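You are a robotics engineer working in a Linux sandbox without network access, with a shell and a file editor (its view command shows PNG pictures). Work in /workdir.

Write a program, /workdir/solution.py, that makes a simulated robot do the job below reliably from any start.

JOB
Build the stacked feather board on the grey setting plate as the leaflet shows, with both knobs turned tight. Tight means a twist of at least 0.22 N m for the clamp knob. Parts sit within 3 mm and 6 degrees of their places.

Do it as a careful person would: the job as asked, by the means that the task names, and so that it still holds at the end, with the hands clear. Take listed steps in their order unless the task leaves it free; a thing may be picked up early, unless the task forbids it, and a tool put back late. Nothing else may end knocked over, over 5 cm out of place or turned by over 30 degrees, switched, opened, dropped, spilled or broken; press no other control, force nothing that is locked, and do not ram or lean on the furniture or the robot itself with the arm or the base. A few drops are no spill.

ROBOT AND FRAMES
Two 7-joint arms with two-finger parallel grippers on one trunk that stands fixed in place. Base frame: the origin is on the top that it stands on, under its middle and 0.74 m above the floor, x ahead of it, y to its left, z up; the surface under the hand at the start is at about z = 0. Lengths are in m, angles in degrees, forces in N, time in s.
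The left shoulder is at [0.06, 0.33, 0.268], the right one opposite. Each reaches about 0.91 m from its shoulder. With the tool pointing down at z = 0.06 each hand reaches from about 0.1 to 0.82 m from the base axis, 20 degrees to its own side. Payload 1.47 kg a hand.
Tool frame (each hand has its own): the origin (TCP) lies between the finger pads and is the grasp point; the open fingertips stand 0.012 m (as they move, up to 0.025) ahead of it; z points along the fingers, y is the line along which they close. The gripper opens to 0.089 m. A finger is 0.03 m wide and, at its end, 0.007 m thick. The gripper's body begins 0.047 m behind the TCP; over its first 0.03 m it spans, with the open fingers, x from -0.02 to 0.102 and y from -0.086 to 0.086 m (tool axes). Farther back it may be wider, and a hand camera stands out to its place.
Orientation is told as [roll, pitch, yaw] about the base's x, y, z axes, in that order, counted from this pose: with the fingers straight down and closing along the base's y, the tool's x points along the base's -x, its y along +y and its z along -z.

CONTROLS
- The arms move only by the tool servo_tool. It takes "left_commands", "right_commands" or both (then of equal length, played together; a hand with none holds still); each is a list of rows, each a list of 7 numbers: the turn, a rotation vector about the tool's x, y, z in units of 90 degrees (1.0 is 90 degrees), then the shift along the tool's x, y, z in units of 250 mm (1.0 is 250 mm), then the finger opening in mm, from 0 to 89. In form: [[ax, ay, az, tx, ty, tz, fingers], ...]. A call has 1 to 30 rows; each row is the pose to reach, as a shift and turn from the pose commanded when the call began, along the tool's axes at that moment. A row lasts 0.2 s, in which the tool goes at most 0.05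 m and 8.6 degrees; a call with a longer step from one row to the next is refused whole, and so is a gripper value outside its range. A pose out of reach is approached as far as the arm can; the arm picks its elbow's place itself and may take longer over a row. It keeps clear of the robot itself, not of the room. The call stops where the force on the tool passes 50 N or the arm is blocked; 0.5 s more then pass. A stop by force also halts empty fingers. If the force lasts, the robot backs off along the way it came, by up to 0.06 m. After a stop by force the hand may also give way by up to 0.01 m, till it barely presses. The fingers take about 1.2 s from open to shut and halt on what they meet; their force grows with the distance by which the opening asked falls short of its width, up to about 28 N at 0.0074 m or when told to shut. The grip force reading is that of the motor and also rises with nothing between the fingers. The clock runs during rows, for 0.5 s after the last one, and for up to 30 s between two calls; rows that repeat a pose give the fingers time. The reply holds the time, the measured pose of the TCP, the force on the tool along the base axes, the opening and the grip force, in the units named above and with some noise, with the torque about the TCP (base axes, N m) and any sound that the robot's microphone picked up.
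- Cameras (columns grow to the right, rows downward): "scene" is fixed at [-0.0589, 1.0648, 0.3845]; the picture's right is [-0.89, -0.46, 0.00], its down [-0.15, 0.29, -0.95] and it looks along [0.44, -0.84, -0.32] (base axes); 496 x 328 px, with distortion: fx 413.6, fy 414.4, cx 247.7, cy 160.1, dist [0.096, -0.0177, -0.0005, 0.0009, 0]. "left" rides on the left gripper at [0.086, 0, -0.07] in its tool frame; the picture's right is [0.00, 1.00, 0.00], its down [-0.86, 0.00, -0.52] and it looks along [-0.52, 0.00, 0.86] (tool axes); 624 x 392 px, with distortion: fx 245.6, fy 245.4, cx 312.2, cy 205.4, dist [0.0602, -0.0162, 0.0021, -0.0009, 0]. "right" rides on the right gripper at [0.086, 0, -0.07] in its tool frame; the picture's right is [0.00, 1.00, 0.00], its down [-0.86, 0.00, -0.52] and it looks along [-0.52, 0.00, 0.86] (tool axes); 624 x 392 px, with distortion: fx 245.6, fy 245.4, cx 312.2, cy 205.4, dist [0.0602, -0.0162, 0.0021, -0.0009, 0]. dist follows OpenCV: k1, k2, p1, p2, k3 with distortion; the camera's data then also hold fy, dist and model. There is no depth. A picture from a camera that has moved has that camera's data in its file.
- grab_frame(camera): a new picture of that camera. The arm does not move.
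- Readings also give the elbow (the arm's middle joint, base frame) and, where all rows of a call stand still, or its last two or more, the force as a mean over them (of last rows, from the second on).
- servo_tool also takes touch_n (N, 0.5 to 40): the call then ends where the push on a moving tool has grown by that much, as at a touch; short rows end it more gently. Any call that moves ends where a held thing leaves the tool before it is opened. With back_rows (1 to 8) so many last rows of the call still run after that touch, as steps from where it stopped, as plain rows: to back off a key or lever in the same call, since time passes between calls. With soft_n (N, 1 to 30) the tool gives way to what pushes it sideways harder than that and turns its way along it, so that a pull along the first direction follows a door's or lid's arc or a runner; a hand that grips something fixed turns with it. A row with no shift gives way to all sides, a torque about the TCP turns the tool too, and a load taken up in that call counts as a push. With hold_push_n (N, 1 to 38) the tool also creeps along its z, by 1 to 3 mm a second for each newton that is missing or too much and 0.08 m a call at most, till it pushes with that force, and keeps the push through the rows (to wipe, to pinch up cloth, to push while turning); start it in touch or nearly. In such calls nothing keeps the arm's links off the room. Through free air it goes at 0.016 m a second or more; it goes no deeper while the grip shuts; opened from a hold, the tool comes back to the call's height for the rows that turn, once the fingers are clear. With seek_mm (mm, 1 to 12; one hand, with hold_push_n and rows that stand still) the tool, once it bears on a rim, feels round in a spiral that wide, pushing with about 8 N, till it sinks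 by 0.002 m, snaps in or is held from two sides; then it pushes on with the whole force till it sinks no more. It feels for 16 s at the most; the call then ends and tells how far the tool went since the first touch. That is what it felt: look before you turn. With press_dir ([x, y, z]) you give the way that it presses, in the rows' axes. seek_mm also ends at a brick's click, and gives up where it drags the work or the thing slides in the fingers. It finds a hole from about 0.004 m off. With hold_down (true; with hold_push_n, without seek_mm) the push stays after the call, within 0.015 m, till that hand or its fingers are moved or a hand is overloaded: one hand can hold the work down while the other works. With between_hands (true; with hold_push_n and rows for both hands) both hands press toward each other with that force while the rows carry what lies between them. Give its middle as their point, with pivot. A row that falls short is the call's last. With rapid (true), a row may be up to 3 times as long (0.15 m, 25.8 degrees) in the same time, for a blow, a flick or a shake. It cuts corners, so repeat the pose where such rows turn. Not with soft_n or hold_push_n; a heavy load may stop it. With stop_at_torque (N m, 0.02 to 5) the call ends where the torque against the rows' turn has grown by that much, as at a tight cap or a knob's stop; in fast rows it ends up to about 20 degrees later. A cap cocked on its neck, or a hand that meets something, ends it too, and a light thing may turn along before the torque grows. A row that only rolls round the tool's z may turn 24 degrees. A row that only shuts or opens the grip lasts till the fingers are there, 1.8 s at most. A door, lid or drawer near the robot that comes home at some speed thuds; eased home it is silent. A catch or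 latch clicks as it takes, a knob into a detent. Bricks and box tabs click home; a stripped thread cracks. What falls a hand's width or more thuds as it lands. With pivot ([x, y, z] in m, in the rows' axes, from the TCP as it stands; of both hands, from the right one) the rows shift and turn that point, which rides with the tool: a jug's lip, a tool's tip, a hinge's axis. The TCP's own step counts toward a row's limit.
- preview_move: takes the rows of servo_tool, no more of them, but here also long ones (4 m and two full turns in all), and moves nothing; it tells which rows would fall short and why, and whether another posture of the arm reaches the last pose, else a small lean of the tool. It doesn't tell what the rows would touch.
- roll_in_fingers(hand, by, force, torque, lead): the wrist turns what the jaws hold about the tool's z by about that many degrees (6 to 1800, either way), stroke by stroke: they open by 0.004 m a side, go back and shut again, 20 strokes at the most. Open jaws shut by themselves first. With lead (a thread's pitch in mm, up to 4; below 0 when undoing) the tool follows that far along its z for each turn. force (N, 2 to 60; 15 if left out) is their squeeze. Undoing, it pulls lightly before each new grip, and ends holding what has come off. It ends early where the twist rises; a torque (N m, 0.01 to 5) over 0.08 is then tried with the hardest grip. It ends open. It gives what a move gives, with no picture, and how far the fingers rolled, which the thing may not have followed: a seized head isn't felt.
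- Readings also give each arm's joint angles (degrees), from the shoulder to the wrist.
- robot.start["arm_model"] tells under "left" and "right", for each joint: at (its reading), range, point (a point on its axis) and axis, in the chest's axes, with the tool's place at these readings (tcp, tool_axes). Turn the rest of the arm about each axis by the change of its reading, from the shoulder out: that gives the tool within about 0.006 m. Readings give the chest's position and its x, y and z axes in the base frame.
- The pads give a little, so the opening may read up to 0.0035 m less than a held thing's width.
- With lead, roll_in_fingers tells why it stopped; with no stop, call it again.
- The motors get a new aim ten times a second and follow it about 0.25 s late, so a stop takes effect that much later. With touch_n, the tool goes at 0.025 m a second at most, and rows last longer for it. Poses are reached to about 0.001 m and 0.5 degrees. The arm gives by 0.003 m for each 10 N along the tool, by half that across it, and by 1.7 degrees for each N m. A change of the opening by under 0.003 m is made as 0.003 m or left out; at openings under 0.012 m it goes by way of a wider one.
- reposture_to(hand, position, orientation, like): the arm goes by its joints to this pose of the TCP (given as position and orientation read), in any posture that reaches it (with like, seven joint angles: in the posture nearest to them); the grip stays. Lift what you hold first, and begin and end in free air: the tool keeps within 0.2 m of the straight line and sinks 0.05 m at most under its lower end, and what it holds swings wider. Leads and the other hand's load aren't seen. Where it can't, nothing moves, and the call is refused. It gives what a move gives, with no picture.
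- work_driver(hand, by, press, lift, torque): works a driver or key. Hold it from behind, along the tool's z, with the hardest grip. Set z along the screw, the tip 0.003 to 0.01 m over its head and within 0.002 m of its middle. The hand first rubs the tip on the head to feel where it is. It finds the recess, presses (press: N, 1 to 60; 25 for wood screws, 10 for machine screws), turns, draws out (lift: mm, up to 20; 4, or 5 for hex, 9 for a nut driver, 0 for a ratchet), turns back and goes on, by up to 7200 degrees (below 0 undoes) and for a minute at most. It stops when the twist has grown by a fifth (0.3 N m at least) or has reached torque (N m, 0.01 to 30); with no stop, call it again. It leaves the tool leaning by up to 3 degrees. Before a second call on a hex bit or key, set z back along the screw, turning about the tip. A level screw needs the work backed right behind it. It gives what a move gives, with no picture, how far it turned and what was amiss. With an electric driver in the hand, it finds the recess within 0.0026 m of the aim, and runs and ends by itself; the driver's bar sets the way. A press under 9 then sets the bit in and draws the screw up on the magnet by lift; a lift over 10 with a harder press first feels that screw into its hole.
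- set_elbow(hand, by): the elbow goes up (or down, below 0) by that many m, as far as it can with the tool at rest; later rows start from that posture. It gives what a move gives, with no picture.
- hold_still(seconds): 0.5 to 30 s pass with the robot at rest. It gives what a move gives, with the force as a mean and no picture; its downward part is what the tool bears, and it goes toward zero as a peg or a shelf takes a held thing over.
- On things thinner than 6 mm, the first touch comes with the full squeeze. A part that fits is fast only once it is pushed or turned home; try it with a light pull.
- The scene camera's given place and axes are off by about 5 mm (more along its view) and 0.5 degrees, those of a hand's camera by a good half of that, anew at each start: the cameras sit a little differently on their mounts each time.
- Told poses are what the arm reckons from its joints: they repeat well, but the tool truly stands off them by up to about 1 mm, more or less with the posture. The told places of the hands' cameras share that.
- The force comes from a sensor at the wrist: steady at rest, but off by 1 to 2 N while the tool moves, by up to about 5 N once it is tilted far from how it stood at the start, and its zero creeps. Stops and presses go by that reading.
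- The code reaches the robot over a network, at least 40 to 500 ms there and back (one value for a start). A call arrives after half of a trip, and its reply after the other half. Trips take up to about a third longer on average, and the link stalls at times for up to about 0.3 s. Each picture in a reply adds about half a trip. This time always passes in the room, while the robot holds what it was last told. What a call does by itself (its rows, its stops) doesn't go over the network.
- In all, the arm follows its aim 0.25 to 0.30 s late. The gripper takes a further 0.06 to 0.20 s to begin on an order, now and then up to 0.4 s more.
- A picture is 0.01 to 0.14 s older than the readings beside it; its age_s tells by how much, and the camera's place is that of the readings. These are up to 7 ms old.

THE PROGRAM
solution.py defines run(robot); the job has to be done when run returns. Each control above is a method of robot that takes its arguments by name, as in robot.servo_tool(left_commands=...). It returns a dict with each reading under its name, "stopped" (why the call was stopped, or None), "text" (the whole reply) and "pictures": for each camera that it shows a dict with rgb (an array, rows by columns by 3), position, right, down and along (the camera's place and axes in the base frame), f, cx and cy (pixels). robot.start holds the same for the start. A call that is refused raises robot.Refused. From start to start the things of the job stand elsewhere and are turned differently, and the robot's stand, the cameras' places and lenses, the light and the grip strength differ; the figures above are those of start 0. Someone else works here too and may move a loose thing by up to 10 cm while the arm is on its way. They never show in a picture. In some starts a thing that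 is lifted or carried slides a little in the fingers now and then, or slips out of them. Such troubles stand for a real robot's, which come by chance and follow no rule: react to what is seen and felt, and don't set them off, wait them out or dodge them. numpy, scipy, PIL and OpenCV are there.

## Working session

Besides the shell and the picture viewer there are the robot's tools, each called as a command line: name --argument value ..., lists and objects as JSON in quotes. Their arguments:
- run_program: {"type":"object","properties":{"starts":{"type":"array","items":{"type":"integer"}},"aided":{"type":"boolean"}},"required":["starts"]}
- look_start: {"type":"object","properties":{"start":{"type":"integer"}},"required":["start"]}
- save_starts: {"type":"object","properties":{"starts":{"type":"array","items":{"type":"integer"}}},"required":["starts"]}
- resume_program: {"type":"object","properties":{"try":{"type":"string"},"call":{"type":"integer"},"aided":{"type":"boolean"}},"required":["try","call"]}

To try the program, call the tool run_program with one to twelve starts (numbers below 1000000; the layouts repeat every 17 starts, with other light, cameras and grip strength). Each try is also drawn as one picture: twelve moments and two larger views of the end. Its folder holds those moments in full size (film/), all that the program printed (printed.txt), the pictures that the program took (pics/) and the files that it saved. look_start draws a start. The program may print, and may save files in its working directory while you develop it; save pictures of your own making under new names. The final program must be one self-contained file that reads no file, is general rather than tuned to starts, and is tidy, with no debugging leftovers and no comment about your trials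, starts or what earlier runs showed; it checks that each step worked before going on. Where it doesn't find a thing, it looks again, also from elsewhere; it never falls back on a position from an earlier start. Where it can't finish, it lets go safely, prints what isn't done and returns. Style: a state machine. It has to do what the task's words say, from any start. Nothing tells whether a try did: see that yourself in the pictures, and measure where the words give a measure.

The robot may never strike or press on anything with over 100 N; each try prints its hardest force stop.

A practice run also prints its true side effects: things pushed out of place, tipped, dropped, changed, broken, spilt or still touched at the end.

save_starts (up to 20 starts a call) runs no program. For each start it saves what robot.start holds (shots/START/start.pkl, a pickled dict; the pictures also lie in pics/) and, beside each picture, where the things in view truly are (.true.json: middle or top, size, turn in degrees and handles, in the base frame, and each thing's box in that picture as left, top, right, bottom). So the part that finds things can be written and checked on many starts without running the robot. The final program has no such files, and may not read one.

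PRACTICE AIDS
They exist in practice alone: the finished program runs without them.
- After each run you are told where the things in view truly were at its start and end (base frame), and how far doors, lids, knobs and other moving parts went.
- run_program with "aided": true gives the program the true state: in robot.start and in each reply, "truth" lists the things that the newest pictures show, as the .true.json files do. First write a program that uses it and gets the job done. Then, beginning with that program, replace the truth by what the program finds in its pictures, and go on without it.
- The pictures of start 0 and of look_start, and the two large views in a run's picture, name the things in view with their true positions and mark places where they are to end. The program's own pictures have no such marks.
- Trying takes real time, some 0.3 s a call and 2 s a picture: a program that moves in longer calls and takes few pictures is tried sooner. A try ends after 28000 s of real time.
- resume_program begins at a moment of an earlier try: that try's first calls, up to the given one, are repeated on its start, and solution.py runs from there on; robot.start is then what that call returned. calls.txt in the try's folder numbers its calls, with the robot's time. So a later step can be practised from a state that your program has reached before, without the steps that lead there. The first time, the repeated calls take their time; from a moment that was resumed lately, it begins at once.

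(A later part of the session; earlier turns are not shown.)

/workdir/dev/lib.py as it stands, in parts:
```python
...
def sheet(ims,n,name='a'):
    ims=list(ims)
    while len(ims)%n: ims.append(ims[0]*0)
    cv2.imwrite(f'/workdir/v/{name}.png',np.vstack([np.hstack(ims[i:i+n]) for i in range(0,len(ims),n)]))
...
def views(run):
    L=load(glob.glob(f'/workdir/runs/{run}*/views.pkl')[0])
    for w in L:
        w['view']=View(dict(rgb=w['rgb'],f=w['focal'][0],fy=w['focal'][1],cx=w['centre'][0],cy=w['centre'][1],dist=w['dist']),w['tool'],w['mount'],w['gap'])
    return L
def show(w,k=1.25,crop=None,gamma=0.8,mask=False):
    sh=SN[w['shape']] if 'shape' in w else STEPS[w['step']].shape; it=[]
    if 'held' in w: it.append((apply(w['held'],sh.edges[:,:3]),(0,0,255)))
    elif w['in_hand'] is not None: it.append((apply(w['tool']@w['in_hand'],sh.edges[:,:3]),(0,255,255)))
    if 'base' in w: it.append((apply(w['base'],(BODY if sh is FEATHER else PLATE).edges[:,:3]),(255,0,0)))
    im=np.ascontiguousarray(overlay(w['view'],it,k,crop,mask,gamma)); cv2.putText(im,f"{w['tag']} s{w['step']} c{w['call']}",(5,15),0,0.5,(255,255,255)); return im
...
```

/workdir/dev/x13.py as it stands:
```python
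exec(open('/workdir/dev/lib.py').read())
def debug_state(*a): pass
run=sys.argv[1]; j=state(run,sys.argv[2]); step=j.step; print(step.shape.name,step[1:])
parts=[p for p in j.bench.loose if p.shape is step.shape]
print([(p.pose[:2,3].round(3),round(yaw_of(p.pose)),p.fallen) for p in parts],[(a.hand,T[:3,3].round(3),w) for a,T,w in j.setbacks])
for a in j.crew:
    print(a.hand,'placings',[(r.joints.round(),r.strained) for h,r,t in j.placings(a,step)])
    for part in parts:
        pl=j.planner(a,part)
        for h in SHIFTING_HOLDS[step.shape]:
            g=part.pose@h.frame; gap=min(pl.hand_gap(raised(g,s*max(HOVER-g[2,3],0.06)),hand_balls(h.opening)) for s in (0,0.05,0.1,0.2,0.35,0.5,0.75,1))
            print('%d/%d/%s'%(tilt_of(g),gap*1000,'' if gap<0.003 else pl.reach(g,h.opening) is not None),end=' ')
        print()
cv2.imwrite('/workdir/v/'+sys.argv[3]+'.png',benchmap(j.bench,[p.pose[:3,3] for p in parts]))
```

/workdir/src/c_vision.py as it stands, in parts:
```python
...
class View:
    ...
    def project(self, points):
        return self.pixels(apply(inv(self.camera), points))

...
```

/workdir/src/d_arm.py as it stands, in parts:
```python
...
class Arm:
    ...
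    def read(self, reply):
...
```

```bash
cd /workdir; export OMP_NUM_THREADS=1; python dev/x13.py 033_start8 471 a; python dev/x13.py 033_start29 465 b; python dev/x13.py 033_start2/ 55 c; python - <<'E'
import cv2,numpy as np
cv2.imwrite('/workdir/v/a.png',np.vstack([cv2.imread(f'/workdir/v/{n}.png') for n in 'abc']))
E
```

```text
feather (1, 40.0)
[(array([0.228, 0.055]), -170, False), (array([ 0.3 , -0.22]), 1, False)] [('right', array([ 0.507, -0.341,  0.027]), 1), ('left', array([0.21 , 0.014, 0.027]), 1)]
left placings [(array([ 61.,  -1.,   0., 128.,   0.,  53.,  31.]), np.False_), (array([ 58.,   8.,  -0., 116.,   6.,  67.,  25.]), np.False_)]
0/-1/ 0/-19/ 0/-2/ 14/-19/ 14/-17/ 15/-7/ 14/2/ 14/-18/ 15/0/ 14/-9/ 27/-10/ 27/-16/ 28/-16/ 27/1/ 27/-15/ 28/0/ 27/-11/ 40/-13/ 40/-16/ 40/2/ 40/-5/ 40/1/ 40/-15/ 50/-13/ 50/-15/ 50/-6/ 50/-6/ 50/-6/ 50/-9/ 0/-1/ 0/-19/ 0/-2/ 14/2/ 14/-18/ 14/0/ 14/-9/ 14/-19/ 14/-17/ 14/-10/ 27/1/ 27/-15/ 27/0/ 27/-11/ 27/-10/ 27/-16/ 27/-16/ 40/2/ 40/-5/ 40/1/ 40/-15/ 40/-13/ 40/-16/ 50/2/ 50/2/ 50/3/False 50/-9/ 50/-13/ 50/-15/ 
0/36/True 0/36/True 0/37/True 14/38/True 14/22/True 15/39/True 14/33/True 14/30/True 15/39/True 14/-13/ 27/16/True 27/0/ 28/17/True 27/25/False 27/33/True 28/38/False 27/-28/ 40/-4/ 40/-20/ 40/6/False 40/16/False 40/16/False 40/-36/ 50/-13/ 50/-25/ 50/-6/ 50/-6/ 50/-6/ 50/-42/ 0/26/True 0/9/True 0/26/True 14/38/True 14/30/True 14/39/True 14/28/True 14/-4/ 14/-14/ 14/7/True 27/27/False 27/33/True 27/38/False 27/5/False 27/-19/ 27/-20/ 27/8/True 40/12/False 40/34/False 40/34/False 40/-22/ 40/-24/ 40/-20/ 50/3/False 50/29/False 50/30/False 50/-42/ 50/-21/ 50/-25/ 
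right placings [(array([ 51., -19.,  -0., 146.,  -0.,  53.,  81.]), np.False_), (array([ 44., -17.,   0., 144.,  14.,  57.,  66.]), np.False_)]
0/-1/ 0/-19/ 0/-2/ 14/-19/ 14/-17/ 15/-7/ 14/2/ 14/-18/ 15/0/ 14/-9/ 27/-10/ 27/-16/ 28/-16/ 27/1/ 27/-15/ 28/0/ 27/-11/ 40/-13/ 40/-16/ 40/2/ 40/-5/ 40/1/ 40/-15/ 50/-13/ 50/-15/ 50/-6/ 50/-6/ 50/-6/ 50/-9/ 0/-1/ 0/-19/ 0/-2/ 14/2/ 14/-18/ 14/0/ 14/-9/ 14/-19/ 14/-17/ 14/-10/ 27/1/ 27/-15/ 27/0/ 27/-11/ 27/-10/ 27/-16/ 27/-16/ 40/2/ 40/-5/ 40/1/ 40/-15/ 40/-13/ 40/-16/ 50/2/ 50/2/ 50/3/False 50/-9/ 50/-13/ 50/-15/ 
0/36/True 0/36/True 0/37/True 14/38/True 14/22/True 15/39/True 14/38/True 14/30/True 15/39/True 14/29/False 27/16/True 27/0/ 28/17/True 27/25/False 27/33/True 28/38/True 27/14/False 40/-4/ 40/-20/ 40/6/False 40/16/True 40/16/True 40/6/False 50/-13/ 50/-25/ 50/-6/ 50/-6/ 50/-6/ 50/-6/ 0/26/True 0/9/True 0/26/True 14/38/True 14/30/True 14/39/True 14/39/False 14/-4/ 14/-14/ 14/7/True 27/37/False 27/33/True 27/38/True 27/38/False 27/-19/ 27/-20/ 27/8/True 40/33/False 40/34/True 40/34/True 40/20/False 40/-24/ 40/-20/ 50/25/False 50/29/True 50/30/True 50/0/ 50/-21/ 50/-25/ 
feather (1, 40.0)
[(array([ 0.595, -0.047]), 104, False), (array([0.28, 0.  ]), 0, False)] [('left', array([ 0.383, -0.018,  0.029]), 1), ('right', array([0.23 , 0.258, 0.095]), 3), ('left', array([0.079, 0.063, 0.029]), 3)]
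left placings [(array([ 39., -53.,   0., 167.,  -0.,  66.,   9.]), np.True_), (array([ 37., -38.,  -0., 158.,   2.,  72.,   7.]), np.False_)]
0/-20/ 0/-13/ 0/-20/ 15/-13/ 15/-13/ 15/-5/ 15/-20/ 15/-13/ 15/-20/ 15/-20/ 28/-17/ 28/-14/ 28/1/ 28/-41/ 28/-20/ 28/-42/ 28/-22/ 40/-19/ 40/-14/ 40/-42/ 40/-24/ 40/-42/ 40/-36/ 50/-20/ 50/-12/ 50/-42/ 50/-42/ 50/-42/ 50/-42/ 0/-6/ 0/-13/ 0/-10/ 15/-19/ 15/-13/ 15/-19/ 15/-11/ 15/-13/ 15/-13/ 15/-4/ 28/-41/ 28/-13/ 28/-42/ 28/-22/ 28/-17/ 28/-14/ 28/1/ 40/-42/ 40/-24/ 40/-42/ 40/-36/ 40/-19/ 40/-14/ 50/-42/ 50/-42/ 50/-42/ 50/-42/ 50/-20/ 50/-12/ 
0/36/True 0/36/True 0/37/True 14/38/True 14/39/True 15/39/True 14/38/True 14/39/True 15/39/True 14/39/True 27/37/True 27/14/True 28/33/True 27/37/True 27/37/True 28/38/True 27/38/True 40/26/True 40/-9/ 40/16/True 40/16/True 40/16/True 40/16/True 50/11/True 50/-20/ 50/-6/ 50/-6/ 50/-6/ 50/-6/ 0/36/True 0/17/True 0/37/True 14/38/True 14/39/True 14/39/True 14/39/True 14/25/True 14/-7/ 14/11/True 27/37/True 27/37/True 27/38/True 27/38/True 27/11/True 27/-20/ 27/-3/ 40/33/True 40/34/True 40/34/True 40/34/True 40/0/ 40/-23/ 50/29/True 50/29/True 50/30/True 50/30/True 50/-17/ 50/-20/ 
right placings [(array([ 72.,  18.,  -0., 103.,  -0.,  58., 102.]), np.False_), (array([ 68.,  17.,  -1., 106.,  15.,  56.,  90.]), np.False_)]
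0/-20/ 0/-13/ 0/-20/ 15/-13/ 15/-13/ 15/-5/ 15/-20/ 15/-13/ 15/-20/ 15/-20/ 28/-17/ 28/-14/ 28/1/ 28/-41/ 28/-20/ 28/-42/ 28/-22/ 40/-19/ 40/-14/ 40/-42/ 40/-24/ 40/-42/ 40/-36/ 50/-20/ 50/-12/ 50/-42/ 50/-42/ 50/-42/ 50/-42/ 0/-6/ 0/-13/ 0/-10/ 15/-19/ 15/-13/ 15/-19/ 15/-11/ 15/-13/ 15/-13/ 15/-4/ 28/-41/ 28/-13/ 28/-42/ 28/-22/ 28/-17/ 28/-14/ 28/1/ 40/-42/ 40/-24/ 40/-42/ 40/-36/ 40/-19/ 40/-14/ 50/-42/ 50/-42/ 50/-42/ 50/-42/ 50/-20/ 50/-12/ 
0/36/True 0/36/True 0/37/True 14/38/True 14/39/True 15/39/True 14/38/True 14/39/True 15/39/True 14/39/True 27/37/True 27/14/True 28/33/True 27/37/True 27/37/True 28/38/True 27/38/True 40/26/True 40/-9/ 40/16/True 40/16/True 40/16/True 40/16/True 50/11/True 50/-20/ 50/-6/ 50/-6/ 50/-6/ 50/-6/ 0/36/True 0/17/True 0/37/True 14/38/True 14/39/True 14/39/True 14/39/True 14/25/True 14/-7/ 14/11/True 27/37/True 27/37/True 27/38/True 27/38/True 27/11/True 27/-20/ 27/-3/ 40/33/True 40/34/True 40/34/True 40/34/True 40/0/ 40/-23/ 50/29/True 50/29/True 50/30/True 50/30/True 50/-17/ 50/-20/ Traceback (most recent call last):
  File "/workdir/dev/x13.py", line 3, in <module>
    run=sys.argv[1]; j=state(run,sys.argv[2]); step=j.step; print(step.shape.name,step[1:])
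                       ~~~~~^^^^^^^^^^^^^^^^^
  File "<string>", line 48, in state
IndexError: list index out of range
[ WARN:0@0.025] global loadsave.cpp:275 findDecoder imread_('/workdir/v/c.png'): can't open/read file: check file path/integrity
Traceback (most recent call last):
  File "<stdin>", line 2, in <module>
ValueError: all the input arrays must have same number of dimensions, but the array at index 0 has 3 dimension(s) and the array at index 2 has 2 dimension(s)
```

View /workdir/v/a.png

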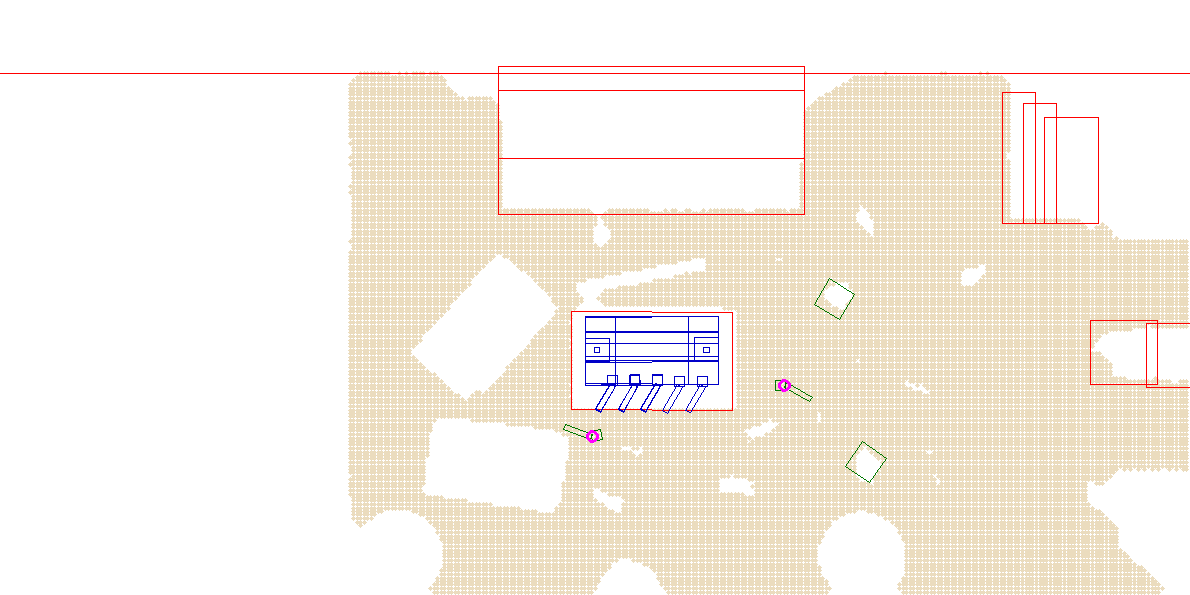

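```bash
cd /workdir; export OMP_NUM_THREADS=1; sed -i 's#glob.glob(f./workdir/runs/{run}\*/\([a-z_{}.]*\).)\[0\]#sorted(glob.glob(f"/workdir/runs/{run}*/\1"),key=len)[0]#' dev/lib.py; grep -n "glob.glob" dev/lib.py | cut -c1-170; cat > dev/x14.py <<'E'
exec(open('/workdir/dev/lib.py').read())
ims=[]
for run,tags in (('033_start2',('examine',)),('033_start13',('examine',))):
    for w in [w for w in views(run) if w['tag'] in tags][:3]:
        u=w['view'].project(w['held'][None,:3,3])[0].clip((95,70),(528,321)).round()
        ims.append(show(w,2.1,crop=(u[0]-95,u[1]-70,u[0]+95,u[1]+70),gamma=0.7)[:294,:399])
sheet(ims,3,'c')
b=cv2.imread('/workdir/v/b.png'); c=cv2.imread('/workdir/v/c.png')
cv2.imwrite('/workdir/v/a.png',np.vstack([b[:,:1190],c[:,:1190]]))
E
python dev/x14.py
```

```text
2:exec(''.join(open(f).read() for f in sorted(glob.glob('/workdir/src/[a-z]_*.py'))))
25:    d=load(sorted(glob.glob(f'/workdir/runs/00[789]_start{s}/survey.pkl'))[-1])
35:    L=load(sorted(glob.glob(f"/workdir/runs/{run}*/views.pkl"),key=len)[0])
48:    return U(open(sorted(glob.glob(f"/workdir/runs/{run}*/state_{call}.pkl"),key=len)[0],'rb')).load()[0]
51:    for f in sorted(glob.glob(f'/workdir/runs/{run}*/pics/{pat}.png')):
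```

View /workdir/v/a.png

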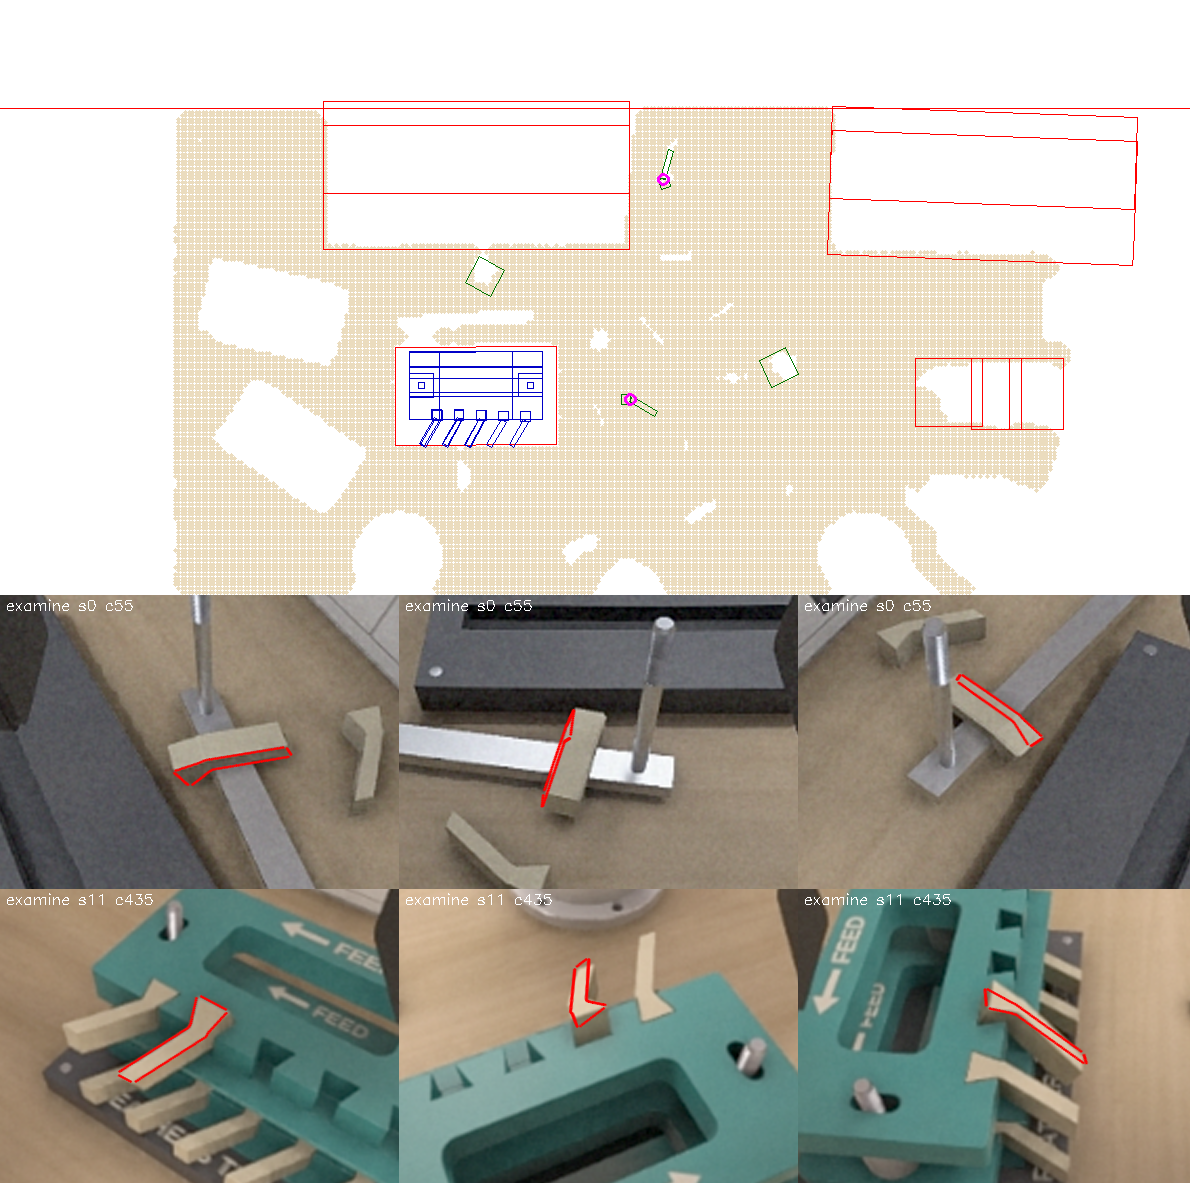

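```bash
cd /workdir; export OMP_NUM_THREADS=1; python dev/x13.py 033_start2 55 c | cut -c1-300;  grep -B3 -A1 -h "lowered" runs/02[67]*/log.txt runs/033*/log.txt | grep -v "^\[" | sed 's/  */ /g; s/\[ /[/g' | cut -c1-120; echo; cat runs/02[67]*/log.txt runs/033*/log.txt | python -c "
import sys,re,numpy as np
rows=[];cur=None
for l in sys.stdin:
    m=re.match(r'\s+\((\d), [-0-9.]+\)\s+(\w+).*(left|right) \[([^\]]*)\].*',l)
    if m: cur=(m[2],'lean 12' in l,'place strained' in l)
    m=re.match(r'\s+enter \(.*?\) \[([^\]]*)\] \[([^\]]*)\] (\w+)',l)
    if m and cur[0]=='feather': rows.append((cur[1],cur[2],m[3]=='True',*map(float,m[1].split()),*map(float,m[2].split())))
R=np.array(rows)
for lean in (0,1):
  for st in (0,1):
    r=R[(R[:,0]==lean)&(R[:,1]==st)]
    if len(r): print(lean,st,len(r),'touched',r[:,2].sum(),'sd',r[:,3:5].std(0).round(2),'fz pct',np.percentile(r[r[:,2]==0,8],[50,90,97,100]).round(1))
"
```

```text
mitre bar (0, 0)
[] [('left', array([0.38 , 0.217, 0.027]), 0.5)]
left placings [(array([-12., -31.,  -0., 155.,  -0.,  56.,  77.]), np.False_), (array([-12., -31.,  -0., 155.,  -0.,  56.,  77.]), np.False_)]
 enter (0, 0) [-0.09 0.17 3.01] [0.1 0.1 0. ] True
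 base [-0.32 0.24 -0.54] -0.3 0.53 0.86 held [-0.17 -0.02] 0.89 0.71 slide [-1.03 -0.12 2.02] 1.8 0.93
 enter (0.7, 0) [0.02 -0.12 -3.05] [0.4 0.1 0.1] False
 lowered [0.31 -0.53 3.1 ] [0.2 0. 0.9] True
lower: the feather stops short of its seat
--
 gap 7.9 [0.22 0.1 0.04]
 base [-0.21 0.53 0.05] -0.1 0.50 0.89 held [0.47 0.34] 0.84 0.89 slide [0.98 0.48 -0.56] 1.5 0.90
 enter (0, 0) [0.01 0.18 -4.15] [0. -0.3 0.9] False
 lowered [0.27 0.6 4. ] [0.1 0.2 0.4] True
lower: the feather stops short of its seat
--
 gap 7.9 [-0.01 -0.53 -0.26]
 base [0.2 0.02 -0.2 ] 0.2 0.50 0.78 held [1.93 0.93] 0.89 0.68 slide [0.78 0.86 2.53] 0.7 0.91
 enter (0, 0) [-0.32 -0.14 -3.51] [-1.1 0.1 0.4] False
 lowered [-0.18 -0.36 8.9 ] [-0.4 -0.5 0.8] True
lower: the feather stops short of its seat
--
 gap 7.9 [0.08 -0.12 -0.14]
 base [0.64 -1.6 -0.44] -0.3 0.42 0.71 held [-0.06 -0.18] 0.78 0.67
 enter (0, 0) [0.49 0.05 -3.62] [-0.6 0.3 1.5] False
 lowered [0.01 -0.28 3.81] [0.6 -0.4 0. ] True
 check body [1.18 -1.38] 0.2 0.42 0.76 check feather [-0.22 0.81] 0.3 0.67 1.00
--
 enter (0, 0) [0.75 -0.15 -2.17] [0. 0.8 0.3] True
 base [0.74 0.06 0.1 ] -0.0 0.50 0.74 held [0.09 -0.02] 0.78 0.69
 enter (0, 0) [-0.69 0.16 -4.34] [-0.4 0.2 1.4] False
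 lowered [-1.24 0.18 5.44] [-0.8 0.3 0.9] True
 check body [1.57 -1.98] -0.2 0.50 0.72 check feather [-0.64 -3.3 ] 1.1 0.75 0.39
--
 enter (0, 0) [-0.03 -0.59 -3.67] [0. -1.2 0. ] True
 base [-0.2 -0.06 1.13] 0.4 0.61 0.30 held [0.13 0.01] 0.81 0.92
 enter (0, 0) [0.4 -0.56 -3.87] [0. -0.1 0.8] False
 lowered [0.6 -0.2 8.3] [-0.2 -0.2 1.7] True
lower: the feather stops short of its seat
--
 gap 7.9 [-0.04 -0.05 0.24]
 base [-0.16 -1.63 0.72] -0.0 0.63 0.65 held [1.4 0.51] 0.81 0.90
 enter (0, 0) [-0.11 -0.4 -3.31] [-0.8 -0.5 1.3] False
 lowered [0.52 0.08 5. ] [0.5 -0.7 0.5] True
 check body [-0.77 -0.35] -1.4 0.69 0.75 check feather [0.82 0.68] 1.6 0.68 0.98

0 0 239 touched 31.0 sd [0.26 0.25] fz pct [0.  0.3 0.7 1.7]
0 1 17 touched 4.0 sd [0.26 0.2 ] fz pct [0.  0.2 0.3 0.4]
1 0 27 touched 2.0 sd [0.29 0.19] fz pct [0.1 1.  1.7 2.1]
```

```bash
cd /workdir; ls; wc -l src/*; cat build.py
```

```text
build.py
dev
fl
lg
pics
runs
shots
solution.py
src
start0
v
  109 src/a_geometry.py
   70 src/b_parts.py
  346 src/c_vision.py
  235 src/d_arm.py
  175 src/e_bench.py
  181 src/f_plan.py
  728 src/g_job.py
 1844 total
"""build.py final | dev [stop=N] [resume=RUN:CALL] [state=NAME] [extra=FILE]"""
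import glob,sys,base64,zlib,os
src=''.join(open(f).read() for f in sorted(glob.glob('/workdir/src/[a-z]_*.py')))
opt=dict(a.split('=') for a in sys.argv[2:])
if sys.argv[1]=='final':
    src=''.join(l for l in src.splitlines(True) if not l.rstrip().endswith('#dbg'))
else:
    if 'stop' in opt: src+=f"\nSTOP_AT={opt['stop']}\n"
    if 'cap' in opt: src+=f"\nCAP={opt['cap']}\n"
    if 'state' in opt: src+=f"\nRESUME_STATE={opt['state']!r}\n"
    if 'resume' in opt:
        r,c=opt['resume'].split(':'); f=glob.glob(f'/workdir/runs/{r}*/state_{c}.pkl')[0]
        src+='\nRESUME=%r\n'%base64.b64encode(zlib.compress(open(f,'rb').read(),9)).decode()
    src+=open('/workdir/dev/debug.py').read()
    if 'extra' in opt: src+=open(opt['extra']).read()
open('/workdir/solution.py','w').write(src); compile(src,'solution.py','exec'); print(len(src.splitlines()),'lines')
```

```bash
cd /workdir; cat src/a_geometry.py src/b_parts.py
```

```text
import collections
import contextlib
import copy
import functools
import itertools

import cv2
import numpy as np
from scipy import ndimage
from scipy.spatial.transform import Rotation

MM = 0.001
UP = np.array([0.0, 0.0, 1.0])
DOWN = np.diag([-1.0, 1.0, -1.0, 1.0])


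# ------------------------------------------------------------------ frames (4 x 4 matrices)

def pose(position=(0, 0, 0), turn=(0, 0, 0)):
    """The frame at a position, turned by a rotation vector in degrees."""
    T = np.eye(4)
    T[:3, :3] = cv2.Rodrigues(np.radians(np.array(turn, float)))[0]
    T[:3, 3] = position
    return T


def flat(x, y, z=0.0, yaw=0.0):
    return pose((x, y, z), (0, 0, yaw))


def raised(T, height):
    return flat(0, 0, height) @ T


def swing(direction, to):
    """The shortest turn that takes one direction to another."""
    axis = np.cross(direction, to) + (1e-9, 0, 0)
    return pose(turn=axis / norm(axis) * np.degrees(np.arctan2(norm(axis), np.dot(direction, to))))


def inv(T):
    return np.linalg.inv(T)


def apply(T, points):
    return np.asarray(points, float) @ T[:3, :3].T + T[:3, 3]


def turn_of(T):
    return Rotation.from_matrix(T[:3, :3]).as_rotvec(degrees=True)


def yaw_of(T):
    return np.degrees(np.arctan2(T[1, 0], T[0, 0]))


def tilt_of(T):
    return np.degrees(np.arccos(min(1.0, abs(T[2, 2]))))


def wrap(angle, period=360.0):
    return (angle + period / 2) % period - period / 2


def norm(v):
    return np.linalg.norm(v, axis=-1)


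def apart(A, B):
    """The level distance between two frames."""
    return norm(A[:2, 3] - B[:2, 3])


# ------------------------------------------------------------------ outlines (in mm)

def oblong(width, depth, radius=0.0, x=0.0, y=0.0):
    """The corners of a rectangle with rounded corners, counterclockwise."""
    points = []
    for k, (sx, sy) in enumerate(((1, 1), (-1, 1), (-1, -1), (1, -1))):
        for a in np.radians(90 * k + np.linspace(0, 90, 6 if radius else 1)):
            points.append((x + sx * (width / 2 - radius) + radius * np.cos(a),
                           y + sy * (depth / 2 - radius) + radius * np.sin(a)))
    return np.array(points)


def circle(radius, x=0.0, y=0.0):
    a = np.radians(np.arange(0, 360, 7.5))
    return np.column_stack([x + radius * np.cos(a), y + radius * np.sin(a)])


def lift(outline, z):
    """An outline in mm as points in m at the height z (mm)."""
    return np.column_stack([outline, np.full(len(outline), z)]) * MM


def rim(outline, z, step, hole=False):
    """Samples along the edge of a level face: rows of position and direction out of the face."""
    a, b = outline, np.roll(outline, -1, axis=0)
    length = norm(b - a)
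    end = np.cumsum(length)
    at = np.arange(step / 2, end[-1], step)
    i = np.searchsorted(end, at)
    along = (b - a)[i] / length[i, None]
    points = b[i] - along * (end[i] - at)[:, None]
    outward = np.column_stack([along[:, 1], -along[:, 0], np.zeros(len(i))]) * (-1 if hole else 1)
    directions = (b - a) / np.maximum(length, 1e-9)[:, None]
    corners = a[(directions * np.roll(directions, 1, axis=0)).sum(1) < 0.7]
    clear = np.all(norm(points[:, None] - corners[None]) > 1.2, axis=1)
    return np.hstack([lift(points, z), outward])[clear]


# ------------------------------------------------------------------ the parts
# A part's frame lies in its underside. Seen from the feathers' side, x runs to the right and y away.

class Shape:
    """A part as its top face: outline and holes in mm, with the bulk that the hands must avoid."""

    def __init__(self, name, outline, height, holes=(), period=360, grain=1.5, bulk=(), yaws=None):
        self.name, self.outline, self.holes = name, np.array(outline, float), list(holes)
        self.height, self.period, self.grain = height * MM, period, grain * MM
        self.edges = np.vstack([rim(self.outline, height, grain * 0.8)]
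                               + [rim(hole, height, grain * 0.8, True) for hole in holes])
        self.radius = norm(self.outline).max() * MM
        self.bulk = list(bulk)
        self.yaws = yaws or range(0, max(period, 1), 4 if self.radius > 0.05 else 8)


def block(x, y, z, width, depth, height, yaw=0.0, rounding=0.0):
    """A box given in mm by its middle and size: its frame, half sizes and the rounding around it."""
    return flat(x * MM, y * MM, z * MM, yaw), np.array([width, depth, height]) * MM / 2, rounding * MM


STUD_X = (-78.0, 78.0)
STUD_TOP = 89 * MM
POCKET_X = (-56.0, -24.0, 8.0, 40.0, 72.0)
GROOVE = flat(0, 15 * MM, 9 * MM)

PLATE = Shape("plate", oblong(229.6, 139.6), 18,
              [oblong(191.2, 20.3, 0, 0, 15)] + [circle(3.1, x, y) for x in (-105, 105) for y in (-59, 59)], 360, 4,
              [block(0, 0, 9, 230, 140, 18)], range(-178, 0, 4))
LEAFLET = Shape("leaflet", oblong(420, 60, 0, 0, 30), 0, (), 360, 5,
                [(pose((0, 0.078, 0.133), (60, 0, 0)), np.array([0.21, 0.155, 0.0]), 0.008),
                 block(0, 135, 45, 420, 115, 90, 0, 8)], range(-120, -58, 2))
BAR = Shape("mitre bar", oblong(189.7, 18.7), 9, (), 180, 2,
            [block(0, 0, 4.5, 190, 19, 9)] + [block(x, 0, 45, 0, 0, 82, 0, 4) for x in STUD_X])
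BODY = Shape("body", np.vstack([oblong(190, 97, 10, 0, -0.5)[:12], oblong(190, 97, 3, 0, -0.5)[12:18],
                                [(x + dx, y) for x in POCKET_X
                                 for dx, y in ((-5.1, -49), (-8.8, -35.6), (8.8, -35.6), (5.1, -49))],
                                oblong(190, 97, 3, 0, -0.5)[18:]]), 19,
             [oblong(104, 42, 8, 0, 5)] + [oblong(9, 21, 4.49, x) for x in STUD_X], 360, 2.5,
             [block(0, 37, 9.5, 190, 22, 19), block(0, -32.5, 9.5, 190, 33, 19),
              block(-73.5, -0.5, 9.5, 43, 97, 19), block(73.5, -0.5, 9.5, 43, 97, 19)])
FEATHER = Shape("feather", [(8, 13), (-8, 13), (-4.5, 0), (-4.5, -2), (-24.1, -36), (-15.1, -36),
                            (4.5, -2), (4.5, 0)], 16, (), 360, 1.2,
                [block(0, 6, 8, 14, 14, 16), block(-9.8, -19, 8, 8, 42, 16, -30)])
SPACER = Shape("spacer", circle(14), 28, [circle(4.35)], 0, 1.2, [block(0, 0, 14, 0, 0, 0, 0, 17)])
_LOBES = np.radians(np.arange(0, 360, 4))
KNOB = Shape("knob", (19.5 + 2.4 * np.cos(5 * _LOBES))[:, None]
             * np.column_stack([np.cos(_LOBES), np.sin(_LOBES)]), 25, [circle(6.2)], 72, 1.2,
             [block(0, 0, 14, 16, 16, 0, 0, 13)])
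KNOB_RING = rim(KNOB.holes[0], 25, 0.6)
NEEDED = {BAR: 1, BODY: 2, FEATHER: 10, SPACER: 2, KNOB: 2}


# ------------------------------------------------------------------ the hand

def tip_reach(opening):
    """How far the fingertips stand ahead of the TCP at an opening in mm."""
    return np.sqrt(0.055 ** 2 - (opening * MM / 2 - 0.009) ** 2) - 0.030


def finger_boxes(opening):
    """Corners of boxes around the fingers and their links in the tool's frame."""
    half, tip = opening * MM / 2, tip_reach(opening)
    return [np.array(list(itertools.product((-0.0165, 0.0165), (side * (half + inner), side * (half + outer)),
                                            (tip - low, tip - high))))
            for side in (1, -1)
            for inner, outer, low, high in ((-0.001, 0.008, -0.001, 0.04), (0.0, 0.015, 0.011, 0.04),
                                            (-0.002, 0.024, 0.036, 0.06), (0.0, 0.05, 0.055, 0.085))]
```

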